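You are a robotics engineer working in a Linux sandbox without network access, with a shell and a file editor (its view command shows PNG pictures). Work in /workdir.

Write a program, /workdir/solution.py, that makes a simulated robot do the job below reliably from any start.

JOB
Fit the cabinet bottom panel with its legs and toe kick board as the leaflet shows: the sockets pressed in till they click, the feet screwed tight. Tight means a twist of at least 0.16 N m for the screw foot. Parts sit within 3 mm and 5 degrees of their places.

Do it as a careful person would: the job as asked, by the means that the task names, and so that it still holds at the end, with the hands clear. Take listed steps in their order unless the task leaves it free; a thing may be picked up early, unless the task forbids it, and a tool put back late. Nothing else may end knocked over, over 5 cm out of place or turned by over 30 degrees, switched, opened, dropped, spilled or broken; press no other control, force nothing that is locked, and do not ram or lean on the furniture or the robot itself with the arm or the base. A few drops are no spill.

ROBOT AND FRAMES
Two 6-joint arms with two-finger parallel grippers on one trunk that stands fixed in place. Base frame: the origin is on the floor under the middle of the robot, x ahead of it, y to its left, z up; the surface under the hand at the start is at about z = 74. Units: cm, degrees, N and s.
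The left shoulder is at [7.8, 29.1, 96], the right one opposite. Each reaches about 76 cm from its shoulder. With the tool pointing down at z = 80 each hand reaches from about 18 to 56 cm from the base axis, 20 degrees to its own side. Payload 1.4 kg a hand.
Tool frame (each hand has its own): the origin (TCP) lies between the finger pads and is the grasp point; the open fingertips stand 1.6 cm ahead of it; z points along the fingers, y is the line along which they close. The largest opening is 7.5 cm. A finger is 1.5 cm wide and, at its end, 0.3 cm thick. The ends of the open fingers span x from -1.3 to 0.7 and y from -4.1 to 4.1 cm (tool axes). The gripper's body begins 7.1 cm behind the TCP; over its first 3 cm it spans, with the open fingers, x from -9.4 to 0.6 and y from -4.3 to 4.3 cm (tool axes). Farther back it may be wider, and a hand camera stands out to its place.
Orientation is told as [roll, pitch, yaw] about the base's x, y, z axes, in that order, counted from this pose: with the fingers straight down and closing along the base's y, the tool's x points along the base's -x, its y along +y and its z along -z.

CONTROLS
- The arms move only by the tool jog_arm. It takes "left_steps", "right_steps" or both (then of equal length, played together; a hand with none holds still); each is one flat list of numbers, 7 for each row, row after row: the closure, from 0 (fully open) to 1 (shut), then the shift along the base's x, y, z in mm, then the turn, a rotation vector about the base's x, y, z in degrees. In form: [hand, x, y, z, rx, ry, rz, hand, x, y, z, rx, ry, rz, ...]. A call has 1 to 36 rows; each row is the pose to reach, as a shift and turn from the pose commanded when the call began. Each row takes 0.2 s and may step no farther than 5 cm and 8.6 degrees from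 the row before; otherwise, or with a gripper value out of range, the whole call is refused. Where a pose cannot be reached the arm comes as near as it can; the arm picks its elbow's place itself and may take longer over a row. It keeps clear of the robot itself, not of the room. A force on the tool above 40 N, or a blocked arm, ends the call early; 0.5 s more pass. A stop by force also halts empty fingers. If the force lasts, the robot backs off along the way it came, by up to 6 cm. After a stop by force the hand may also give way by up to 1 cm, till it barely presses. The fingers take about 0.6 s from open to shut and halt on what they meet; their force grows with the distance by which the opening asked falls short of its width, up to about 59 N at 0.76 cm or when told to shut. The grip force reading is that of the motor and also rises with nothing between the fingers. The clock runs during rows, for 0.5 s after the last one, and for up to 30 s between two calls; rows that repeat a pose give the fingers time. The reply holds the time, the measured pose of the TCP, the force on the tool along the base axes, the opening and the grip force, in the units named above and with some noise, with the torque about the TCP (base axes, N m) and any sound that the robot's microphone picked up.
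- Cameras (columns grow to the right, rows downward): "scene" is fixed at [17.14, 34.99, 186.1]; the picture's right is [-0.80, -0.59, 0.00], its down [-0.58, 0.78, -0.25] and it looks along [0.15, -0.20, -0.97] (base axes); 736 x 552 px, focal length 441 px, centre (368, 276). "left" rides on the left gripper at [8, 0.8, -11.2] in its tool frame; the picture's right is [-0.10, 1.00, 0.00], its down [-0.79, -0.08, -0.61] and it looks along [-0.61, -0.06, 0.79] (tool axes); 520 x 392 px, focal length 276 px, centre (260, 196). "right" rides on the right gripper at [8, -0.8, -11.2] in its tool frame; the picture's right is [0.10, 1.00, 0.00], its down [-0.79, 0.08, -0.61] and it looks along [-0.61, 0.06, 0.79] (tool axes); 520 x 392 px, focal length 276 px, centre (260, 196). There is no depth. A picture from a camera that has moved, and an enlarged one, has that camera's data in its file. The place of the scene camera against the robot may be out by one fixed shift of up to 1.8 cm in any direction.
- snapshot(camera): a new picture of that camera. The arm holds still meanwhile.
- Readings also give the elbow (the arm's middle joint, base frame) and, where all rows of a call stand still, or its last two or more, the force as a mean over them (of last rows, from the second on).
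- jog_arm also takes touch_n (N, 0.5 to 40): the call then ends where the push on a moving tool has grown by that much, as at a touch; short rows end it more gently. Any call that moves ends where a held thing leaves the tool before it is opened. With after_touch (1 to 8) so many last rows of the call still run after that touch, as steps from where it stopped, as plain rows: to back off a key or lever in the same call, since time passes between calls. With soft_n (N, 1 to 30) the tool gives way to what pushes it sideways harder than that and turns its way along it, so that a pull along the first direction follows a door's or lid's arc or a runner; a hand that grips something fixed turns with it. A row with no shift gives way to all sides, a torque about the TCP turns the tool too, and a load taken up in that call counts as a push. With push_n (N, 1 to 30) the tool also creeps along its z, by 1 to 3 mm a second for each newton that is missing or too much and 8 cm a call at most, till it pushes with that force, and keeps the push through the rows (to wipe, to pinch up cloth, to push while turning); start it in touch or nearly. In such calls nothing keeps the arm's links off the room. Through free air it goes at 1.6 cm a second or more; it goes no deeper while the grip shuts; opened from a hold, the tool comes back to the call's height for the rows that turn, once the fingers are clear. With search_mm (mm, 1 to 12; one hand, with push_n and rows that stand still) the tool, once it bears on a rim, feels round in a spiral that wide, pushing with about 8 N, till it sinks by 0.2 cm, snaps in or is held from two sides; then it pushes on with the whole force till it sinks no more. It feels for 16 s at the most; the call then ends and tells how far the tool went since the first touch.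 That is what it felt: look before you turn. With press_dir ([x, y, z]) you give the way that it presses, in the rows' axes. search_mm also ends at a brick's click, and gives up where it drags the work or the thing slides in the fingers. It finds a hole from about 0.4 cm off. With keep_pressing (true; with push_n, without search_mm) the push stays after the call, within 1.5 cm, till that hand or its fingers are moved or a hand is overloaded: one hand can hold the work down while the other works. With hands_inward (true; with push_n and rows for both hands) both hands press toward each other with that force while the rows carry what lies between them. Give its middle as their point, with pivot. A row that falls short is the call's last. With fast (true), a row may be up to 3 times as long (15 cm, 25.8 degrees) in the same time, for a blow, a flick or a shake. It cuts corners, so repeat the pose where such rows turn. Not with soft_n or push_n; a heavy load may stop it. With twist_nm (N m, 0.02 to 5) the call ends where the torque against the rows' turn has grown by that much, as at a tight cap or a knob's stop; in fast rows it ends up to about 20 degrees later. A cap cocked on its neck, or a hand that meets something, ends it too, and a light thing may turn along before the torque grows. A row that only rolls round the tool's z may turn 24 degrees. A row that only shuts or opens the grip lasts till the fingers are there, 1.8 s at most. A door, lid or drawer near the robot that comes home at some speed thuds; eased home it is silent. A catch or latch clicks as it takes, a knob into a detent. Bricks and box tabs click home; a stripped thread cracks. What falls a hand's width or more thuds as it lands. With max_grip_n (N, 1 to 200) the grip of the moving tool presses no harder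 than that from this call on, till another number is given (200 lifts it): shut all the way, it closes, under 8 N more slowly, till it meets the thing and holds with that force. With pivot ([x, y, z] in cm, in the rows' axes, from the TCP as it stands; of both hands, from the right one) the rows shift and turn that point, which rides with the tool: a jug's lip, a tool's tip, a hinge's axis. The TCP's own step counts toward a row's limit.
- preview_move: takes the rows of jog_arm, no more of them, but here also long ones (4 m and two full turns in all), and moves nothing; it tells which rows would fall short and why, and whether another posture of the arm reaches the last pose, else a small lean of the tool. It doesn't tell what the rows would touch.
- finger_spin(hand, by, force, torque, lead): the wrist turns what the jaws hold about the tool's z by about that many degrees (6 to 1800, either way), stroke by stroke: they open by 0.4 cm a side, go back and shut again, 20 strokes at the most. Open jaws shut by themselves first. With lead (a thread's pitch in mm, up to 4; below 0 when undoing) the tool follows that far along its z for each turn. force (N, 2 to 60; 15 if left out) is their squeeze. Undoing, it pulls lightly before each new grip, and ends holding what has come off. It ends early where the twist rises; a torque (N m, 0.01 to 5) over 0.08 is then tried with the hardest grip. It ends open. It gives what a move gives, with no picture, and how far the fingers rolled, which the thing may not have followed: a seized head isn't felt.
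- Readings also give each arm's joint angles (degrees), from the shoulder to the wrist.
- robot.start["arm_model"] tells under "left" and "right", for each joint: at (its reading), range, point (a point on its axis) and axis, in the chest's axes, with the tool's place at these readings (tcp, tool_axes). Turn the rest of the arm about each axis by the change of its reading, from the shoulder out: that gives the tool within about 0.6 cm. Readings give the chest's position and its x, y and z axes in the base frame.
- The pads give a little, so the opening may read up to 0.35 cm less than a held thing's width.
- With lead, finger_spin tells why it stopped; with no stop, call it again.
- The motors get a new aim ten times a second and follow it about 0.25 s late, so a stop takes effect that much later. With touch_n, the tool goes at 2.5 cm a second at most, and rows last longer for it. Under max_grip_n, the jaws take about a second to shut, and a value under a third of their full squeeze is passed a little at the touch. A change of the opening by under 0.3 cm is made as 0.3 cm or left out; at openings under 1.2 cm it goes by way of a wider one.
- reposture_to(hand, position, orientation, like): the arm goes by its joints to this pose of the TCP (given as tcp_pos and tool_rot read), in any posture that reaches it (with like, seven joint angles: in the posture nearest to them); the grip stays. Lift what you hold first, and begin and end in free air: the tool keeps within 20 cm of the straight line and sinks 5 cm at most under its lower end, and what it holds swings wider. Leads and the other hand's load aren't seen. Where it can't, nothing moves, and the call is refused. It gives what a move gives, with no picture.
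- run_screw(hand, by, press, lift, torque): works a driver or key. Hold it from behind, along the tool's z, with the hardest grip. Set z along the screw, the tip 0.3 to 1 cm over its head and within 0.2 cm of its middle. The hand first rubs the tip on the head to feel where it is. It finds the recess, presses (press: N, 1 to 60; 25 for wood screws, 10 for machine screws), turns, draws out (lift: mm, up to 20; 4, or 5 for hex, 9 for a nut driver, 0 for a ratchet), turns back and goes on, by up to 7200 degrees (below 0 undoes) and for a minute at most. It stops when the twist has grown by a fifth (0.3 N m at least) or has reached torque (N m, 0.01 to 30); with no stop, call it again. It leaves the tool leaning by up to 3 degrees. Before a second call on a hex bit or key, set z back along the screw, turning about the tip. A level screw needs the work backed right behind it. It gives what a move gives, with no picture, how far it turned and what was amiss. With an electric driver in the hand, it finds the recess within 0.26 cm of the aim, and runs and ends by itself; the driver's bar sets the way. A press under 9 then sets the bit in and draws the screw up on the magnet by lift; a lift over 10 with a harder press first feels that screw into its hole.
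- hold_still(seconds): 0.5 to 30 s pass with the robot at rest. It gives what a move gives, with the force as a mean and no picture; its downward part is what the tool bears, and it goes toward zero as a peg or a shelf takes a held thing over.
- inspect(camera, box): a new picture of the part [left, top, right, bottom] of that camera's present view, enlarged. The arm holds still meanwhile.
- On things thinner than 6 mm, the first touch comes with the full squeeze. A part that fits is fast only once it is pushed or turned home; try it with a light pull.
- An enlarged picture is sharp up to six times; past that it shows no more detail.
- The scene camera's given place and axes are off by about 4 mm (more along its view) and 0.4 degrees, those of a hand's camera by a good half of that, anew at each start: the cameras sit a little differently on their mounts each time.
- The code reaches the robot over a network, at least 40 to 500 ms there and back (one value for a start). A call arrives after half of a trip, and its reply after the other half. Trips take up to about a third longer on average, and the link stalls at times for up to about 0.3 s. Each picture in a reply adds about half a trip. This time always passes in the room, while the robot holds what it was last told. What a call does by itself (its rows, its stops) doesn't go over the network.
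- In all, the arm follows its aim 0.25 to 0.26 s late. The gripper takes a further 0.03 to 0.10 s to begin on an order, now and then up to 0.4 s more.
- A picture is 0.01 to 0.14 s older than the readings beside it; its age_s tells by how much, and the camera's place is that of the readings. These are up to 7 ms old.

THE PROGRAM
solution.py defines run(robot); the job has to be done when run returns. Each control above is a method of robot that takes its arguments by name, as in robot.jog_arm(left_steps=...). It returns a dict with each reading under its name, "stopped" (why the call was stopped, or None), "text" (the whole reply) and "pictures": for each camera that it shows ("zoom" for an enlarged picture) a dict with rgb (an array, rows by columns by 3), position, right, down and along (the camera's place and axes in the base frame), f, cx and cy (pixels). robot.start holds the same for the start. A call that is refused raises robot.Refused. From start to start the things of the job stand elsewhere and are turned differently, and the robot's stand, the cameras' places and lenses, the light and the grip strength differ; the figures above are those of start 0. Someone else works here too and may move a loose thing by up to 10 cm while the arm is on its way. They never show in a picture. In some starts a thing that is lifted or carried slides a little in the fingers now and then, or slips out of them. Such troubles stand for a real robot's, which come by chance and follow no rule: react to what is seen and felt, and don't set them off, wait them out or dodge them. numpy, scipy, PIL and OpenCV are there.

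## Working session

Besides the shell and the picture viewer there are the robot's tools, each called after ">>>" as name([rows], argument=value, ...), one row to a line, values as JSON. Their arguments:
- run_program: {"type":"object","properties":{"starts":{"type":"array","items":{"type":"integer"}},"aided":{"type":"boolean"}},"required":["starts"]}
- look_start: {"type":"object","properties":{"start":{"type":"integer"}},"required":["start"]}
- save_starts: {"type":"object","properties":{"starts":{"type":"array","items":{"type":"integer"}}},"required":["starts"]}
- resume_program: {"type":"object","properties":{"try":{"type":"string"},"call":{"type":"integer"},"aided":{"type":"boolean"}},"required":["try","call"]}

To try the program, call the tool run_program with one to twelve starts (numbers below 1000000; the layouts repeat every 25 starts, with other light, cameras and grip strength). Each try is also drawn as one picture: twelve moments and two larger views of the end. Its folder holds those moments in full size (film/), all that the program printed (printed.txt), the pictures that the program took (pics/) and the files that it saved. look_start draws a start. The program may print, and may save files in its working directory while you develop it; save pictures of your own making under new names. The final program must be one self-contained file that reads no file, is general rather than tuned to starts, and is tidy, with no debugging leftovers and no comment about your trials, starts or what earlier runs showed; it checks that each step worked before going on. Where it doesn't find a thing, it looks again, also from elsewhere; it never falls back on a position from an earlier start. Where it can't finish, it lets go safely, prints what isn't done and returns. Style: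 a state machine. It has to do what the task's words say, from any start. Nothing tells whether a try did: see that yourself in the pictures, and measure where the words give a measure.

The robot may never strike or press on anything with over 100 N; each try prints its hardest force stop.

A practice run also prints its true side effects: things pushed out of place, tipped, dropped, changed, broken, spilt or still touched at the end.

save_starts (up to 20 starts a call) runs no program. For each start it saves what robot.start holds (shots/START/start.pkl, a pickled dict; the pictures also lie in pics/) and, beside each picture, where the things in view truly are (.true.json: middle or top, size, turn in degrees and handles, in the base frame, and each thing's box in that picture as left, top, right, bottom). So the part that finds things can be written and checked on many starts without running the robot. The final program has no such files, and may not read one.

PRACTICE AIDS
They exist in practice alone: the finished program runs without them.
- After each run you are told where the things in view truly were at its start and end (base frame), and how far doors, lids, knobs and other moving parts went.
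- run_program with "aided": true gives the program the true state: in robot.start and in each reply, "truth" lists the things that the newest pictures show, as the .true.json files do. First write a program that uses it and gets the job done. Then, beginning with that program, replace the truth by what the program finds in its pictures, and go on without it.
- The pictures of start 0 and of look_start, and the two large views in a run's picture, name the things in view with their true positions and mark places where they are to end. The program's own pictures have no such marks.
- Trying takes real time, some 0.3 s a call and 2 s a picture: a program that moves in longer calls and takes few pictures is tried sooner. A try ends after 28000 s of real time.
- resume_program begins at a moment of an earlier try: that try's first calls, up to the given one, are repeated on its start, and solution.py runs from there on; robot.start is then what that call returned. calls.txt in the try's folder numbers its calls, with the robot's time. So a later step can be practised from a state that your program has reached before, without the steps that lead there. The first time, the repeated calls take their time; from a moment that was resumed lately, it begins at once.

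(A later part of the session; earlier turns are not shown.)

```bash
cd /workdir && wc -l src/*.py dev/*.py && cat src/00_head.py src/10_geometry.py src/25_parts.py
```

```text
    18 src/00_head.py
    76 src/10_geometry.py
    94 src/20_shapes.py
    77 src/25_parts.py
   184 src/30_vision.py
   258 src/40_arm.py
   240 src/50_plan.py
   145 src/60_survey.py
   288 src/65_world.py
   168 src/68_grip.py
   665 src/70_job.py
   112 dev/base0.py
    60 dev/cal1.py
    31 dev/cal2.py
     7 dev/data.py
    93 dev/dbg.py
    42 dev/dims.py
    15 dev/dims2.py
    29 dev/dims3.py
    24 dev/e1.py
    30 dev/e2.py
    33 dev/e3.py
    18 dev/e4.py
    16 dev/e5.py
     7 dev/ed.py
    15 dev/fing.py
    11 dev/fr.py
    10 dev/fr2.py
    25 dev/guard.py
    20 dev/kin0.py
    27 dev/lib.py
    28 dev/log.py
    26 dev/m_panel.py
    69 dev/mock.py
     9 dev/t1.py
    10 dev/t_ik.py
    85 dev/x0.py
    39 dev/x1.py
    19 dev/x2.py
    31 dev/x3.py
    11 dev/x4.py
    35 dev/x5.py
  3200 total
"""Fits the cabinet bottom panel with its sockets, legs, clips, feet and toe kick board.

Units: cm, degrees, N.  Poses are 4 x 4 matrices in the base frame.
"""
import itertools
from collections import namedtuple
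from enum import Enum

import cv2
import numpy as np
from scipy.ndimage import map_coordinates
from scipy.optimize import least_squares
from scipy.spatial import ConvexHull
from scipy.spatial.transform import Rotation

TABLE_Z = 74.0
PANEL_Z = TABLE_Z + 1.8
UP = np.array([0.0, 0.0, 1.0])


# ---------------------------------------------------------------- geometry

def rot(vector):
    """Rotation matrices from rotation vectors."""
    vector = np.asarray(vector, float)
    return Rotation.from_rotvec(vector.reshape(-1, 3), degrees=True).as_matrix().reshape(vector.shape + (3,))


def rot_about(axis, angle):
    return rot(np.asarray(angle, float)[..., None] * np.eye(3)['xyz'.index(axis)])


def rotvec(matrix):
    return Rotation.from_matrix(matrix).as_rotvec(degrees=True)


def pose(place=(0, 0, 0), axes=np.eye(3)):
    place, axes = np.asarray(place, float), np.asarray(axes, float)
    out = np.zeros(np.broadcast_shapes(place.shape[:-1], axes.shape[:-2]) + (4, 4))
    out[..., :3, :3], out[..., :3, 3], out[..., 3, 3] = axes, place, 1
    return out


def turn(axis, angle):
    return pose(axes=rot_about(axis, angle))


def inv(frame):
    return np.linalg.inv(frame)


def apply(frame, points):
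    """Points of a frame (or of each of several frames) in the outer frame."""
    points = np.asarray(points, float)
    if frame.ndim == 2:
        return points @ frame[:3, :3].T + frame[:3, 3]
    return points @ frame[..., :3, :3].swapaxes(-1, -2) + frame[..., None, :3, 3]


def shifted(frame, shift):
    return pose(shift) @ frame


def nudged(frame, step):
    """A pose shifted by step[:3] and turned about its own origin by step[3:]."""
    return pose(frame[:3, 3] + step[:3], rot(step[3:]) @ frame[:3, :3])


def step_between(start, end):
    return np.r_[end[:3, 3] - start[:3, 3], rotvec(end[:3, :3] @ start[:3, :3].T)]


def unit(vector):
    return vector / (np.linalg.norm(vector, axis=-1, keepdims=True) + 1e-12)


def norm(vector):
    return np.linalg.norm(vector, axis=-1)


def yaw_of(frame):
    return np.degrees(np.arctan2(frame[1, 0], frame[0, 0]))


def lean_of(frame):
    return np.degrees(np.arccos(np.clip(frame[2, 2], -1, 1)))


def wrapped(angle, period=360):
    return (angle + period / 2) % period - period / 2


def ramp(value, zero, one):
    return np.clip((value - zero) / (one - zero), 0, 1)


FRONT_X, REAR_X, LEG_Y, PEG_X, EYE_X, PIN_Y = -4.8, 7.0, 10.5, 1.8, 3.5, 1.9
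STATIONS = [(x, y) for x in (REAR_X, FRONT_X) for y in (LEG_Y, -LEG_Y)]

PANEL = Shape('white', [Solid(rectangle(22, 30), -0.01, 0, holes=[
    Solid(outline, -0.01, 0) for outline in [np.array([[-9.42, 0], [-6.85, -1.8], [-6.85, 1.8]])]
    + [circle(0.54, x, y + peg, 12) for x, y in STATIONS for peg in (-PEG_X, PEG_X)]])], 0.6)
SOCKET = Shape('black', [Solid(rectangle(5.6, 4.4, corner=0.8), 1.0, 1.8),
                         Solid(circle(1.95), 1.8, 3.6, holes=[Solid(rectangle(1.9, 1.9), 1.9, 3.6)])]
               + [Solid(circle(0.5, x, sides=16), 0.1, 1.0) for x in (-PEG_X, PEG_X)])
LEG = Shape('black', [Solid(rectangle(1.5, 1.5), 0, 0.15, rectangle(1.78, 1.78)), Solid(rectangle(1.78, 1.78), 0.15, 1.6),
                      Solid(circle(1.5), 1.6, 7.6, holes=[Solid(circle(0.92, sides=24), 5.0, 7.6)])])
CLIP = Shape('orange', [Solid(circle(2.0), 0, 1.6, holes=[Solid(circle(1.55), 0, 1.6)]),
                        Solid(circle(0.9, EYE_X, sides=24), 0, 1.6, holes=[Solid(circle(0.45, EYE_X, sides=16), 0, 1.6)]),
                        Solid(rectangle(0.8, 0.8, 2.3), 0, 1.6)])
FOOT = Shape('grey', [Solid(circle(0.87, sides=16), 0, 1.85), Solid(circle(2.3), 1.85, 3.17),
                      Solid(circle(2.3), 3.17, 3.3, circle(2.16))])
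BOARD = Shape('brown', [Solid(rectangle(30, 1.2), 0, 9.6)], 0.35)


def fingertips(width):
    """The ends of both fingers in the tool frame."""
    return Shape('black', [Solid(rectangle(3.7, 0.95, -1.25, side * (width / 2 + 0.475)), -2.0, 1.5,
                                 rectangle(1.1, 0.3, 0.05, side * (width / 2 + 0.15))) for side in (1, -1)])


def gripper_body(width):
    """The roots of the fingers and the rails in the tool frame."""
    roots = [Solid(rectangle(10, 2.5, -4.4, side * (width / 2 + 1.25)), -5.1, -2.0,
                   rectangle(3.8, 1.0, -1.3, side * (width / 2 + 0.5))) for side in (1, -1)]
    return Shape('black', roots + [Solid(rectangle(10, width + 5, -4.4), -6.8, -5.1),
                                   Solid(rectangle(10, 8.8, -4.4), -11, -6.3)], 5)


SOCKET_HOLDER = Shape('pink', [Solid(rectangle(15, 16.5), 0, 1.8, holes=[
    Solid(circle(0.55, x, y + peg, 12), 0.8, 1.8) for x in (-4, 4) for y in (-4.25, 4.25) for peg in (-PEG_X, PEG_X)])], 0.6)
LEG_HOLDER = Shape('pink', [Solid(rectangle(29, 15), 0, 1.8, holes=[
    Solid(outline, 0.2, 1.8) for y in (-4, 4) for outline in (
        circle(0.95, -11.7, y, 16), circle(0.95, -3.9, y, 16), rectangle(1.9, 1.9, 3.6, y), rectangle(1.9, 1.9, 10.6, y))])], 0.6)
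LUMP = Shape('wood', [Solid(circle(7.5, sides=12), 0, 2.4)], 5)
BRACKETS = Shape('black', [Solid(rectangle(1.5, 2.1, x, 1.65), 4.3, 5.4) for x in (-LEG_Y, LEG_Y)])
PINS = Shape('white', [Solid(circle(0.4, x, PIN_Y, 12), 2.8, 4.3) for x in (-LEG_Y, LEG_Y)])
SLAB = Shape('white', [Solid(rectangle(22.2, 30, -0.1), -1.8, 0)], 5)
LEAFLET = Shape('white', [Solid(rectangle(0.3, 42), 0, 29.7)], 1)
STAND = Shape('black', [Solid(rectangle(24.4, 86, 4), 80, 89.5), Solid(circle(4, -2, sides=8), 89.5, 190)]
              + [Solid(circle(5.5, 6, y, 8), 89.5, 100) for y in (-30, 30)], 20)
UNSEEN = Shape('white', [Solid(rectangle(200, 200, 70), -2, 9), Solid(rectangle(100, 200, 71), 0, 26)], 50)

# A way to hold a part: the width between the pads, the point of the pads that lies on its axis, how high that is
# at the least, how low the fingertips may reach, what it costs, the headings that fit (None: any), where along
# the part's x, and how much wider the fingers open for it.
Hold = namedtuple('Hold', 'width pad height floor cost headings along play', defaults=(None, 0, 1.8))
DEEP_PAD, MID_PAD, TIP_PAD, VERY_TIPS, PAST_TIPS = (-1.0, -1.0), (-0.5, 0.1), (-0.15, 0.9), (0, 1.35), (0, 1.95)
# A kind of thing: how many there are, the turn after which it looks the same, the leans at which it can rest,
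# what shows of it in a holder and how deep it sinks there, how high over its seat it arrives, its weight,
# its holds, and those that are only for tight spots.
Kind = namedtuple('Kind', 'name shape count period leans sunk depth rise weight holds spare_holds',
                  defaults=([('x', 0)], None, 0, 0, 0, [], []))
SOCKETS = Kind('socket', SOCKET, 4, 180, [('x', 0), ('x', 30), ('x', 98), ('y', 115), ('x', 180)],
               Shape('black', SOCKET.solids[:2]), 1.0, 2.2, 0.35,
               [Hold(3.9, TIP_PAD, 2.6, 2.0, 0), Hold(4.4, TIP_PAD, 1.4, -9, 1.5, (0, 180))],
               [Hold(3.9, TIP_PAD, 3.0, 2.0, 1), Hold(3.9, VERY_TIPS, 3.1, 2.0, 5)])
LEGS = Kind('leg', LEG, 4, 0, [('x', 0), ('x', 90), ('x', 180)], Shape('black', LEG.solids[2:]), 1.6, 2.8, 0.45,
            [Hold(3.0, MID_PAD, 4.4, 0, 0), Hold(3.0, MID_PAD, 6.0, 0, 0.4),
             Hold(3.0, TIP_PAD, 4.2, 0, 0.6), Hold(3.0, TIP_PAD, 6.2, 0, 0.9)],
            [Hold(3.0, TIP_PAD, 2.5, 0, 2), Hold(3.0, TIP_PAD, 6.9, 0, 2), Hold(3.0, PAST_TIPS, 4.5, 0, 2)])
CLIPS = Kind('clip', CLIP, 2, 360, [('x', 0), ('x', 90)], None, 0, 7.2, 0.1, [Hold(4.0, TIP_PAD, 0.8, 0.2, 0)],
             [Hold(1.8, TIP_PAD, 0.8, 0.2, 4, along=EYE_X)])
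FEET = Kind('foot', FOOT, 4, 0, [('x', 0), ('x', 52), ('x', 90), ('x', 180)], Shape('grey', FOOT.solids[1:]), 1.6, 2.8, 0.3,
            [Hold(4.7, MID_PAD, 2.55, -9, 0), Hold(4.7, TIP_PAD, 2.55, 1.8, 0.2)],
            [Hold(4.7, TIP_PAD, 2.9, -9, 1), Hold(4.7, VERY_TIPS, 2.9, -9, 5)])
BOARDS = Kind('board', BOARD, 1, 180, rise=3.0, weight=2.6,
              holds=[Hold(1.2, DEEP_PAD, 8.4, 0, abs(along) / 2, (0, 180), along) for along in (0, -2.5, 2.5)],
              spare_holds=[Hold(1.2, DEEP_PAD, 8.4, 0, 4, (0, 180), along) for along in (-6, 6)])
HOLDERS = [Kind('leg holder', LEG_HOLDER, 1, 180), Kind('socket holder', SOCKET_HOLDER, 1, 180)]
ASSEMBLY = Shape('black', [Solid(circle(2.4, x, y, 12), 0, 10.4) for x, y in STATIONS], 5)
```

```bash
cd /workdir && cat src/68_grip.py
```

```text
# ---------------------------------------------------------------- working with a held part

# How a part goes in: how high over its seat it meets the rim, below which height it is in, the force that takes it
# that far, the headings in which it can be dipped in, from where to where it is slid then, and its leading point.
Entry = namedtuple('Entry', 'touch inside force headings slide tip', defaults=(range(0, 360, 30), (-0.35, 0.9), (0, 0, 0)))
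ENTRIES = {'socket': Entry(0.9, 0.58, 11), 'leg': Entry(1.6, 1.1, 5, range(45, 360, 90)),
           'clip': Entry(6.0, 5.4, 3, slide=(0.7, -1.2)), 'foot': Entry(1.6, 1.41, 5, slide=(-0.5, 0.9)),
           'board': Entry(1.45, 0.9, 5, [-90], (-0.4, 0.8), (0, PIN_Y, 2.75))}
DIP = 9.0
FINE_LEG = Shape('black', LEG.solids, 0.1)


def grips_something(arm, hold):
    return -0.45 < arm.width - hold.width < 0.25


def without_spin(frame, former):
    """The pose with the turn about its own axis that it had before."""
    return frame @ turn('z', -rotvec(former[:3, :3].T @ frame[:3, :3])[2])


def read_tenon(view, frame, hidden):
    """A standing leg's pose, turned as its square tenon shows."""
    frame, _ = best_match(view, LEG, [frame], 1.5, hidden)
    frame = fit(view, LEG, frame, [1, 1, 0.2, 2, 2, 8], hidden).frame
    return max((fit(view, FINE_LEG, frame @ turn('z', angle), [0.2, 0.2, 0.2, 1, 1, 20], hidden, 0.25, frame[:3, :3])
                for angle in range(0, 90, 15)), key=lambda result: result.support)


class Grip:
    """A part in a hand, and the pose to which it is being worked."""

    def __init__(self, move, part):
        self.arm, self.hold, self.part, self.goal = move.arm, move.hold, part, move.target
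        self.entry, self.arm.weight = ENTRIES[part.kind.name], part.kind.weight
        planned, self.tip, self.phase, self.mishaps = inv(move.grip), pose(self.entry.tip), 0, 0
        self.held = self.trusted = shifted(planned, step_between(planned, inv(self.arm.tool) @ part.frame)[:3] * [1, 0, 1])

    @property
    def frame(self):
        return self.arm.tool @ self.held

    @property
    def offset(self):
        """Shift and turn from the goal to the part, at its leading point."""
        return step_between(self.goal @ self.tip, self.frame @ self.tip)

    @property
    def load(self):
        return apply(self.held, self.part.kind.shape.points[::8])

    def tool_at(self, offset):
        return nudged(self.goal @ self.tip, offset) @ inv(self.held @ self.tip)

    def tool_for(self, height=0.0):
        return self.tool_at(np.r_[height * UP, 0, 0, 0])

    def check(self):
        if not grips_something(self.arm, self.hold):
            raise Setback(f'the {self.part.kind.name} is not in the fingers')

    def refit(self, view, world):
        """Takes from the hand's picture how the part lies in the fingers; a large slide counts only where it shows plainly."""
        tool, kind, guess = self.arm.tool, self.part.kind, self.frame
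        hidden = world.hiding(view, kind.shape, guess, self.part)
        if kind is BOARDS:
            axes, spreads, lead = guess[:3, :3], ([0.01, 0.1, 0.01, 0.2, 0.05, 0.5], [0.01, 0.1, 1, 0.3, 8, 0.5]), 0.25
        else:
            axes, spreads, lead = tool[:3, :3], ([0.2, 0.15, 0.2, 1, 1, 3], [1, 0.3, 1, 3, 15, 10]), 0.06
        tight, loose = (fit(view, kind.shape, guess, spread, hidden, reach, axes, tool @ self.trusted)
                        for spread, reach in zip(spreads, (0.5, 1.3)))
        slid = loose.support > tight.support + lead + 0.3 * ramp(loose.cover, 0.4, 0.15) * (kind is not BOARDS)
        found = loose if slid else tight
        if found.support > 0.3:
            self.held = inv(tool) @ (found.frame if kind.period else without_spin(found.frame, guess))
            self.trusted = self.held if slid or found.cover > 0.55 else self.trusted
        debug('  inhand', step_between(guess, self.frame), 'tight %.2f %.2f %.2f' % tight[2:], 'loose %.2f' % loose.support, 'SLID' * bool(slid), step_between(guess, loose.frame) if kind is BOARDS else '')
        keep('hand', view, [(kind.shape, self.frame)], hidden)

    def aim(self, offset, force):
        tool = self.tool_at(np.asarray(offset, float))
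        return self.arm.aim_for(tool, -force * UP, (tool @ self.held @ self.tip)[:3, 3])

    def work(self, offsets, forces):
        """Takes the part through these offsets from the goal while it is pressed down with these forces."""
        self.arm.play([self.aim(offset, force) for offset, force in zip(offsets, forces)], joint_step=3.5)
        debug('  work ->', self.offset, 'F %.1f' % self.arm.pressing(), self.arm.width)
        self.check()

    def press(self, height, force, rows=4, place=None):
        """Brings the part upright to a height over the goal and presses it down there; returns the height reached."""
        offset = np.r_[self.offset[:2] if place is None else place, height, 0, 0, 0]
        self.arm.play(list(np.linspace(self.arm.aim, self.aim(offset, force), rows + 1)[1:]))
        debug('  press %.2f %.0f ->' % (height, force), self.offset, 'F %.1f' % self.arm.pressing(), self.arm.width)
        self.check()
        return self.offset[2]

    def feel_rim(self, place):
        """Rests the part on the rim beside the hole and takes the goal's height from that; False if it is in already."""
        entry = self.entry
        self.work([np.r_[place[:2], entry.touch + up, 0, 0, 0] for up in (0.5, 0.5, 0.5, 0.3, 0, 0, 0, 0, 0)],
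                  np.array([0, 0, 0, 0, 0.1, 0.4, 0.7, 1, 1]) * entry.force)
        error = self.offset - np.r_[place[:2], entry.touch, 0, 0, 0]
        if error[2] < -0.7 or error[:3] @ unit(place) < -0.4:
            return False
        self.goal = shifted(self.goal, error[2] * UP)
        if self.part.kind is BOARDS:
            self.goal = nudged(self.goal, np.r_[0, 0, 0, unit(place) * (unit(place) @ error[3:])])
        self.work([np.r_[place[:2], entry.touch + 0.6, 0, 0, 0]] * 2 + [np.r_[0, 0, entry.touch + 0.6, 0, 0, 0]] * 2, [0] * 4)
        return True

    def dips(self, obstacles):
        """The directions in which the arm has the reach and the room to dip the part, the best first."""
        arm, ways = self.arm, (self.goal[:3, :3] @ rot_about('z', list(self.entry.headings)))[:, :, 0]
        tools = np.array([self.tool_at(np.r_[self.entry.touch * UP, DIP * np.cross(UP, way)]) for way in ways])
        gaps = clearance(*robot_points(arm.side, tools, self.hold.width), obstacles.supports + obstacles.others)
        outward = ways @ unit(arm.tool[:3, 0] * [-1, -1, 0])
        costs = 4 * ramp(joint_margin(arm.joints_near(tools)), 28, 8) + 4 * ramp(gaps, 0.4, -0.4) - 0.6 * abs(outward) - 0.2 * outward
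        debug('  dips', costs)
        return ways[np.argsort(costs)[:(costs < costs.min() + 1.5).sum()]]

    def spiral(self, radii, forces, yaw, count):
        """Rubs the part over the rim in a spiral, from the first radius and force to the second, and ends in the middle.

        The force swells and ebbs on the way, since friction holds the soft arm back.
        """
        angle, height = np.radians(45) * np.arange(count) + self.phase, self.entry.touch - 0.05
        reach, pushes = np.linspace(*radii, count), np.linspace(*forces, count) * (1 + 0.7 * np.sin(1.7 * angle))
        rocking = 0.2 if self.part.kind is BOARDS else 1.0
        offsets = np.c_[reach * np.cos(angle), reach * np.sin(angle), np.full(count, height),
                        rocking * np.cos(0.6 * angle), np.sin(0.6 * angle), yaw * np.sin(0.77 * angle)]
        self.phase += 2
        self.work([offsets[0], *offsets, *[[0, 0, height, 0, 0, 0]] * 2], [0, *pushes, *[forces[1]] * 2])

    def tilt_in(self, way, yaw):
        """Dips the part's low edge past the rim, slides it up against the far side and rights it there."""
        lean, (start, end) = DIP * np.cross(UP, way), self.entry.slide
        marks = [(start, 0.6, 0, 0, 0), (start, 0.6, 1, 0, 0), (start, 0.4, 1, 0, 0), (start, 0, 1, 0, 1.5),
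                 (end / 3, -0.1, 1, yaw, 1.5), (end, -0.1, 1, -yaw, 1.5), (0.8 * end, -0.1, 0.5, yaw, 2.5),
                 (0.55 * end, -0.1, 0, -yaw, 3), (0.1 * end, -0.1, -0.15, 0, 3)]
        marks = np.array([np.r_[along * way + (self.entry.touch + up) * UP, tilt * lean + spin * UP, force]
                          for along, up, tilt, spin, force in marks])
        rows = np.concatenate([marks[:1]] + [np.linspace(a, b, 4)[1:] for a, b in zip(marks, marks[1:])])
        self.work(rows[:, :6], rows[:, 6])

    def take_anew(self):
        """Lets a part that is jammed in its hole right itself between the fingers."""
        height = self.press(self.offset[2], 0)
        self.arm.work_fingers(self.hold.width + 0.8)
        self.arm.work_fingers(0)
        self.held = self.trusted = inv(self.arm.tool) @ shifted(self.goal, height / 2 * UP)
        self.check()

    def lower(self):
        """Lowers the part where it is till something bears it."""
        for _ in range(25):
            if self.arm.pressing() > 2 or apply(self.frame, self.part.kind.shape.points)[:, 2].min() < TABLE_Z:
                return
            self.arm.line(shifted(self.arm.tool, -1.2 * UP))

    def let_go(self):
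        self.arm.weight = 0.0
        self.press(self.offset[2], 0)
        self.part.frame = self.frame
        self.arm.work_fingers(self.hold.width + self.hold.play)
        self.arm.line(backed_off(self.arm.tool))
```

```bash
cd /workdir && sed -n 1,330p src/70_job.py
```

```text
# ---------------------------------------------------------------- the job

State = Enum('State', 'FIND_PANEL CALIBRATE SURVEY CHOOSE READ_TENON MEASURE_BOARD APPROACH GRASP CARRY SET_DOWN '
                      'LINE_UP ENTER PRESS_HOME VERIFY VERIFY_BOARD SCREW RECOVER FINISH DONE')
STEPS = ([(kind, station) for kind in (SOCKETS, LEGS) for station in range(4)] + [(CLIPS, 2), (CLIPS, 3)]
         + [(FEET, station) for station in range(4)] + [(BOARDS, 2)])
UNDERNEATH = {'leg': 'socket', 'clip': 'leg', 'foot': 'leg'}
RIM_TOUCH = {'foot': 1.25, 'board': 0.65}               # how far beside the hole the rim's height is felt
MOST_SETBACKS, MOST_STATES, MOST_SEARCHES, MOST_ENTRIES = 25, 1200, 3, 6
TIGHT_TWIST = 0.4


class Job:
    """The state machine: each state is a method that returns the next state."""

    def __init__(self, robot):
        self.robot, self.scene = robot, SceneCamera(robot)
        self.arms = [Arm(robot, 'left'), Arm(robot, 'right')]
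        self.world, self.steps, self.calibrated = None, list(STEPS), []
        self.arm, self.part, self.move, self.grip = self.arms[0], None, None, None
        self.searches, self.entries, self.setbacks, self.trouble = 0, 0, 0, ''
        self.lost_at, self.views = None, []

    def run(self, state=State.FIND_PANEL):
        for count in itertools.count():
            debug('==', state.name, self.steps[:1] and (self.steps[0][0].name, self.steps[0][1]))
            checkpoint(self, state)
            if state is State.DONE:
                return
            if count == MOST_STATES:
                state = self.give_up('it takes too many tries')
            try:
                state = getattr(self, state.name.lower())()
            except (Setback, self.robot.Refused) as trouble:
                debug('SETBACK', trouble)
                self.setbacks += 1
                if state is State.FINISH:
                    self.report()
                    return
                state = State.RECOVER if self.setbacks < MOST_SETBACKS else self.give_up(str(trouble))

    def give_up(self, reason):
        self.trouble = reason
        return State.FINISH

    def report(self):
        for kind, station in self.steps:
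            print(f'Not done: {kind.name}' + ('' if kind is BOARDS else f' at station {station + 1}'))
        print(f'Gave up: {self.trouble}' if self.steps else 'All parts are fitted.')

    # ---- getting about

    def obstacles(self):
        return self.world.obstacles(self.grip and self.grip.part)

    def park(self, arm):
        if not arm.parked:
            arm.open_to(FULL_OPENING)
            travel(arm, arm.parking, self.obstacles())
            arm.parked = True

    def use(self, arm):
        """One arm works at a time."""
        self.park(self.arms[1 - self.arms.index(arm)])
        self.arm = arm

    def look_at(self, point, distances=(34, 40), slant=20, bearing=None, across=np.zeros(3)):
        """A hand camera's view of a point, about slant degrees off the vertical; None if neither hand gets there.

        bearing: the side from which to look.  across: a direction that is to lie along the picture's width.
        """
        for arm in sorted(self.calibrated, key=lambda arm: -arm.side * point[1] - 10 * (arm is self.arm)):
            tools = viewpoints(arm, point, distances, self.obstacles(), TABLE_Z + 16)
            if len(tools):
                cameras, joints = tools @ camera_in_tool(arm.side), arm.joints_near(tools)
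                rays = cameras[:, :3, 3] - point
                wanted = UP if bearing is None else (rot_about('z', bearing) @ rot_about('y', slant))[:, 2]
                costs = (np.maximum(np.degrees(np.arccos(0.9999 * unit(rays) @ wanted)), slant * (bearing is None)) - norm(rays) / 2
                         + abs(joints - arm.joints).max(1) / 5 + abs(joints[:, 5]) / 8 - 200 * abs(cameras[:, :3, 0] @ across))
                self.use(arm)
                arm.open_to(FULL_OPENING)
                travel(arm, tools[costs.argmin()], self.obstacles())
                return arm.look()
        return None

    def scene_view(self, point):
        """The scene camera's enlarged view round a point, with the arms marked as hiding things."""
        view = self.scene.zoom(point, 44)
        for arm in self.arms:
            arm.mark_in(view)
        return view

    def see_panel(self, view):
        """The panel's pose as this view has it, or None; the world follows if it has moved."""
        world = self.world
        things = world.things(self.grip and self.grip.part) + ([(self.part.kind.shape, self.grip.frame)] if self.grip else [])
        hidden = view.mask(things, 3)
        found = fit(view, PANEL, world.panel, [0.3, 0.3, 0.2, 0.25, 0.25, 0.5], hidden, 0.7)
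        if found.support < 0.6:
            guess, _ = best_match(view, PANEL, turned(PANEL, world.panel, range(-12, 13, 3)), 10, hidden)
            wide = fit(view, PANEL, upright(guess, PANEL_Z), [1, 1, 0.2, 0.25, 0.25, 3], hidden, 1.2)
            found = wide if wide.support > found.support + 0.15 else found
        debug('  panel', step_between(world.panel, found.frame), '%.2f %.2f %.2f' % found[2:])
        keep('panel', view, [(PANEL, found.frame)], hidden)
        if found.support < 0.35:
            return None
        world.place_panel(found.frame)
        return found.frame

    def see_board(self, guess):
        """The board's pose near its seat, as the scene camera has it against the panel; None if it doesn't show."""
        view = self.scene_view(self.world.panel[:3, 3] + 4 * UP)
        if self.see_panel(view) is None:
            return None
        hidden = self.world.hiding(view, BOARD, guess, self.part)
        start, _ = best_match(view, BOARD, [guess @ pose([along, 0, 0]) for along in sorted(np.arange(-9, 9.1, 0.5), key=abs)], 0.7, hidden)
        found = fit(view, BOARD, start, [1, 0.5, 0.03, 0.2, 0.2, 1.5], hidden, 0.7, guess[:3, :3])
        debug('  board', step_between(guess, found.frame), '%.2f %.2f %.2f' % found[2:], 'info %.0f' % (guess[:3, 0] @ found.information[:3, :3] @ guess[:3, 0]), step_between(self.world.seats(BOARDS, 2)[0], found.frame), truth_all(self))
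        keep('board', view, [(BOARD, found.frame), (PANEL, self.world.panel)], hidden)
        return found.frame if found.support > 0.5 and found.score > 0.3 else None

    def lose(self, part, view=None):
        if part in self.world.loose:
            self.world.loose.remove(part)
        self.world.missed.append(part)
        self.lost_at, self.views = part.middle, [view] if view else []
        return State.SURVEY

    # ---- finding out where things are

    def find_panel(self):
        for attempt in range(4):
            for arm in self.arms:
                arm.reposture(joints_for(arm.side, turn('z', 8 * attempt * arm.side) @ arm.parking))
                arm.parked = True
            panel = self.scene.find_panel()
            if panel is not None:
                self.world = World(panel)
                return State.CALIBRATE
        return self.give_up('the panel is not to be seen')

    def calibrate(self):
        for arm in self.arms:
            if arm not in self.calibrated:
                self.use(arm)
                if not calibrate(arm, self.world.panel, self.obstacles()):
                    self.world = None
                    raise Setback(f'the {arm.name} camera does not find the panel')
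                self.calibrated.append(arm)
        return State.SURVEY

    def survey(self):
        """Looks over the table till all things are found, beginning where the last one was lost."""
        world, first = self.world, self.world.fixtures[1][0] is UNSEEN
        points = [world.panel[:3, 3] + [x, side * y, 0] for side in (-1, 1) for x, y in ((-12, 17), (12, 17), (12, 41), (-12, 41))]
        views, self.views = self.views, []
        if first:
            views = [view for view in map(self.look_at, points) if view]
            for arm in self.arms:
                self.park(arm)
            views.append(self.scene.look())
            world.find_table(views)
            world.find_leaflet(views[-1])
            world.update(views)
        start = world.panel[:3, 3] if self.lost_at is None else self.lost_at
        points += [start] * 2 + [world.panel[:3, 3] + [x, y, 0] for x, y in ((-18, 0), (17, 0), (0, 28), (0, -28), (0, 54), (0, -54))]
        for count, point in enumerate(sorted(points, key=lambda point: norm(point - start))):
            if not any(world.missing(kind) for kind, _ in self.steps):
                break
            view = self.look_at(point, (26, 32), 25 + 8 * self.searches, 100 * self.searches + 180 * count + 90)
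            if view:
                views = views[-5:] + [view]
                self.see_panel(view)
                if len(views) > 1:
                    world.update(views)
        self.searches = self.searches + 1 if any(world.missing(kind) for kind, _ in self.steps) else 0
        self.lost_at = None
        show_world(self, views)
        return State.CHOOSE

    def read_tenon(self):
        """Finds how a standing leg's tenon is turned, from its holder or from the side."""
        part, world = self.part, self.world
        if part.sunk and world.parts(HOLDERS[0]):
            part.frame = upright(pose(part.frame[:3, 3], world.parts(HOLDERS[0])[0].frame[:3, :3]), part.frame[2, 3])
            part.examined = True
            return State.CHOOSE
        point, choices = apply(part.frame, [0, 0, 1.5]), []
        others = world.things(part) + world.supports()
        for arm in self.arms:
            tools = viewpoints(arm, point, (20, 25, 30, 36), self.obstacles(), TABLE_Z + 9)
            for tool, eye in zip(tools, (tools @ camera_in_tool(arm.side))[:, :3, 3]):
                slant = np.degrees(np.arccos(unit(eye - point)[2]))
                choices.append((max(52 - slant, 0) + abs(arm.joints_near(tool) - arm.joints).max() / 10 + norm(eye - point) / 5
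                                + 8 * (arm is not self.move.arm) + 20 * sum(norm(eye - tried) < 12 for tried in part.read_from), arm, tool, eye))
        sights = apply(part.frame, [[x, y, 0.3] for x, y in rectangle(1.8, 1.8)] + [[0, 0, 5]])
        for _, arm, tool, eye in sorted(choices, key=lambda choice: choice[0]):
            if not any(shape.blocks(apply(inv(at), eye), apply(inv(at), sights), norm(sights - eye) - 0.5).any() for shape, at in others):
                self.use(arm)
                arm.open_to(FULL_OPENING)
                travel(arm, tool, self.obstacles())
                view = arm.look()
                view = arm.zoom(view, part.middle, 11)
                found = read_tenon(view, part.frame, world.hiding(view, LEG, part.frame, part))
                debug('  tenon', step_between(part.frame, found.frame), yaw_of(found.frame), '%.2f %.2f %.2f' % found[2:], truth_of(self, part))
                keep('tenon', view, [(LEG, found.frame)])
                if found.score < 0.35:
                    return self.lose(part, view)
                part.frame = upright(found.frame, part.frame[2, 3]) if lean_of(found.frame) < 4 else found.frame
                part.read_from.append(eye)
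                part.examined = found.support > 0.6 or len(part.read_from) > 2
                return State.CHOOSE
        part.read_from.append(point)
        return State.CHOOSE

    def measure_board(self):
        """Finds the board's ends and the side with the brackets, from above."""
        part, world, tries = self.part, self.world, len(self.part.read_from)
        bearing = yaw_of(part.frame) + 180 * tries + 90 if tries else None
        view = self.look_at(part.middle + 4 * UP, (28, 33, 38), 12 * bool(tries), bearing, part.frame[:3, 0]) or self.scene_view(part.middle)
        hidden = world.hiding(view, BOARD, part.frame, part)
        guess, _ = best_match(view, BOARD, turned(BOARD, part.frame, range(-6, 7, 2)), 6, hidden)
        found = fit(view, BOARD, guess, [1, 1, 0.5, 0.2, 0.2, 8], hidden, 0.8)
        debug('  measure', step_between(part.frame, found.frame), '%.2f %.2f %.2f' % found[2:], apply(found.frame, BOARD.middle), truth_of(self, part))
        keep('measure', view, [(BOARD, found.frame)], hidden)
        if not shows_there(found, BOARDS):
            return self.lose(part, view)
        part.frame = upright(found.frame, max(found.frame[2, 3], TABLE_Z))
        part.frame, plain = world.facing([view], part)
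        debug('  yaw %.1f' % yaw_of(part.frame))
        part.read_from.append(view.eye)
        part.examined = (plain > 0.5 and found.cover > 0.85) or tries > 1
        if part.examined and not part.set_downs:
            world.lumps.append((LUMP, upright(part.frame, TABLE_Z)))
        return State.CHOOSE

    # ---- moving a part

    def choose(self):
        """Decides which part is moved next, with which hand, and where to."""
        if not self.steps:
            return State.FINISH
        world, (kind, station) = self.world, self.steps[0]
        if (kind.name, station) in world.fitted:
            self.part = world.fitted[kind.name, station]
            return State.SCREW
        if not world.parts(kind):
            return State.SURVEY if self.searches < MOST_SEARCHES else self.give_up(f'no {kind.name} is to be found')
        choice = (kind is LEGS and self.rescue()) or world.best_move(self.arms, world.parts(kind), world.seats(kind, station))
        choice = choice or self.clear_way(world.parts(kind))
        if not choice:
            self.searches += 1
            if self.searches > MOST_SEARCHES:
                return self.give_up(f'no {kind.name} can be reached')
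            return [self.lose(part) for part in world.parts(kind)][0]
        self.part, self.move = choice
        debug('  move', self.part.kind.name, self.part.middle, 'lean %.0f' % lean_of(self.part.frame), self.part.sunk, self.move.arm.name, self.move.hold[:4], 'tilt %.0f cost %.1f' % (lean_of(self.part.frame @ self.move.grip @ turn('x', 180)), self.move.cost), self.move.final, self.move.target[:3, 3])
        if self.move.final and kind is LEGS and not self.part.examined:
            return State.READ_TENON
        return State.MEASURE_BOARD if self.part.kind is BOARDS and not self.part.examined else State.APPROACH

    def rescue(self):
        """A part that has to be brought forward before the legs stand in the way, and its move."""
        for part in self.world.loose:
            if part.kind.holds and not part.handy:
                part.handy = part.set_downs > 1 or not self.world.endangered(self.arms, part)
                move = not part.handy and self.world.aside(self.arms, part, self.world.obstacles(part))
                if move:
                    return part, move
        return None

    def clear_way(self, wanted):
        """A thing that lies close to one of the wanted parts, and the move that takes it aside."""
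        def gap(other):
            return min(norm(apply(other.frame, other.kind.shape.points) - part.middle).min() for part in wanted if part is not other)

        others = [other for other in self.world.loose if other.kind.holds and [other] != wanted and other.set_downs < 3]
        for other in sorted(others, key=gap):
            move = gap(other) < 14 and self.world.aside(self.arms, other, self.world.obstacles(other))
            if move:
                return other, move
        return None

    def approach(self):
        """Brings the hand before the part and makes sure that it still lies there."""
        part, move, world = self.part, self.move, self.world
        self.use(move.arm)
        move.arm.open_to(move.hold.width + move.hold.play)
        travel(move.arm, backed_off(part.frame @ move.grip), self.obstacles())
        view, before = move.arm.look(), part.frame
        hidden = world.hiding(view, part.shape, part.frame, part)
        guess, _ = best_match(view, part.shape, [before], 1.5, hidden)
        if part.kind is BOARDS:
            guess = before @ pose([0, (inv(before) @ guess)[1, 3], 0])
            found = fit(view, BOARD, guess, [0.1, 1, 0.02, 0.5, 0.1, 4], hidden, 0.5, before[:3, :3])
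        else:
            found = fit(view, part.shape, guess, ON_TABLE if lean_of(guess) % 170 < 3 else LYING, hidden)
        found = found._replace(frame=found.frame if part.kind.period else without_spin(found.frame, before))
        moved = step_between(before, found.frame)
        debug('  seen', moved, '%.2f %.2f %.2f' % found[2:], truth_of(self, part))
        keep('pick', view, [(part.shape, found.frame)], hidden)
        if found.cover > 0.2 and not shows_there(found, part.kind):
            return State.GRASP if part.confirmed else self.lose(part, view)
        part.frame = found.frame
        if norm(part.middle - apply(before, part.kind.shape.middle)) > 1.2 or norm(moved[3:]) > (3 if part.kind is BOARDS else 12):
            part.examined, part.seated, part.read_from = False, False, []
            return State.CHOOSE
        return State.GRASP

    def grasp(self):
        part, move, arm = self.part, self.move, self.arm
        tool = part.frame @ move.grip
        arm.line(backed_off(tool, 0.5), tool)
        miss = step_between(tool, arm.tool)
        if norm(miss[:3]) < 0.8:
            arm.work_fingers(0)
        debug('  grasp', miss, arm.width, step_between(tool, arm.tool))
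        if norm(miss[:3]) >= 0.8 or not grips_something(arm, move.hold):
            part.shunned.append(tool)
            raise Setback(f'the fingers missed the {part.kind.name}')
        self.grip, self.entries = Grip(move, part), 0
        seated, part.seated = part.seated, False
        if seated and move.final:
            return State.PRESS_HOME
        if move.hold.pad == PAST_TIPS:
            arm.line(self.grip.tool_for())
            return State.SET_DOWN
        arm.line(shifted(tool, LIFT * UP))
```

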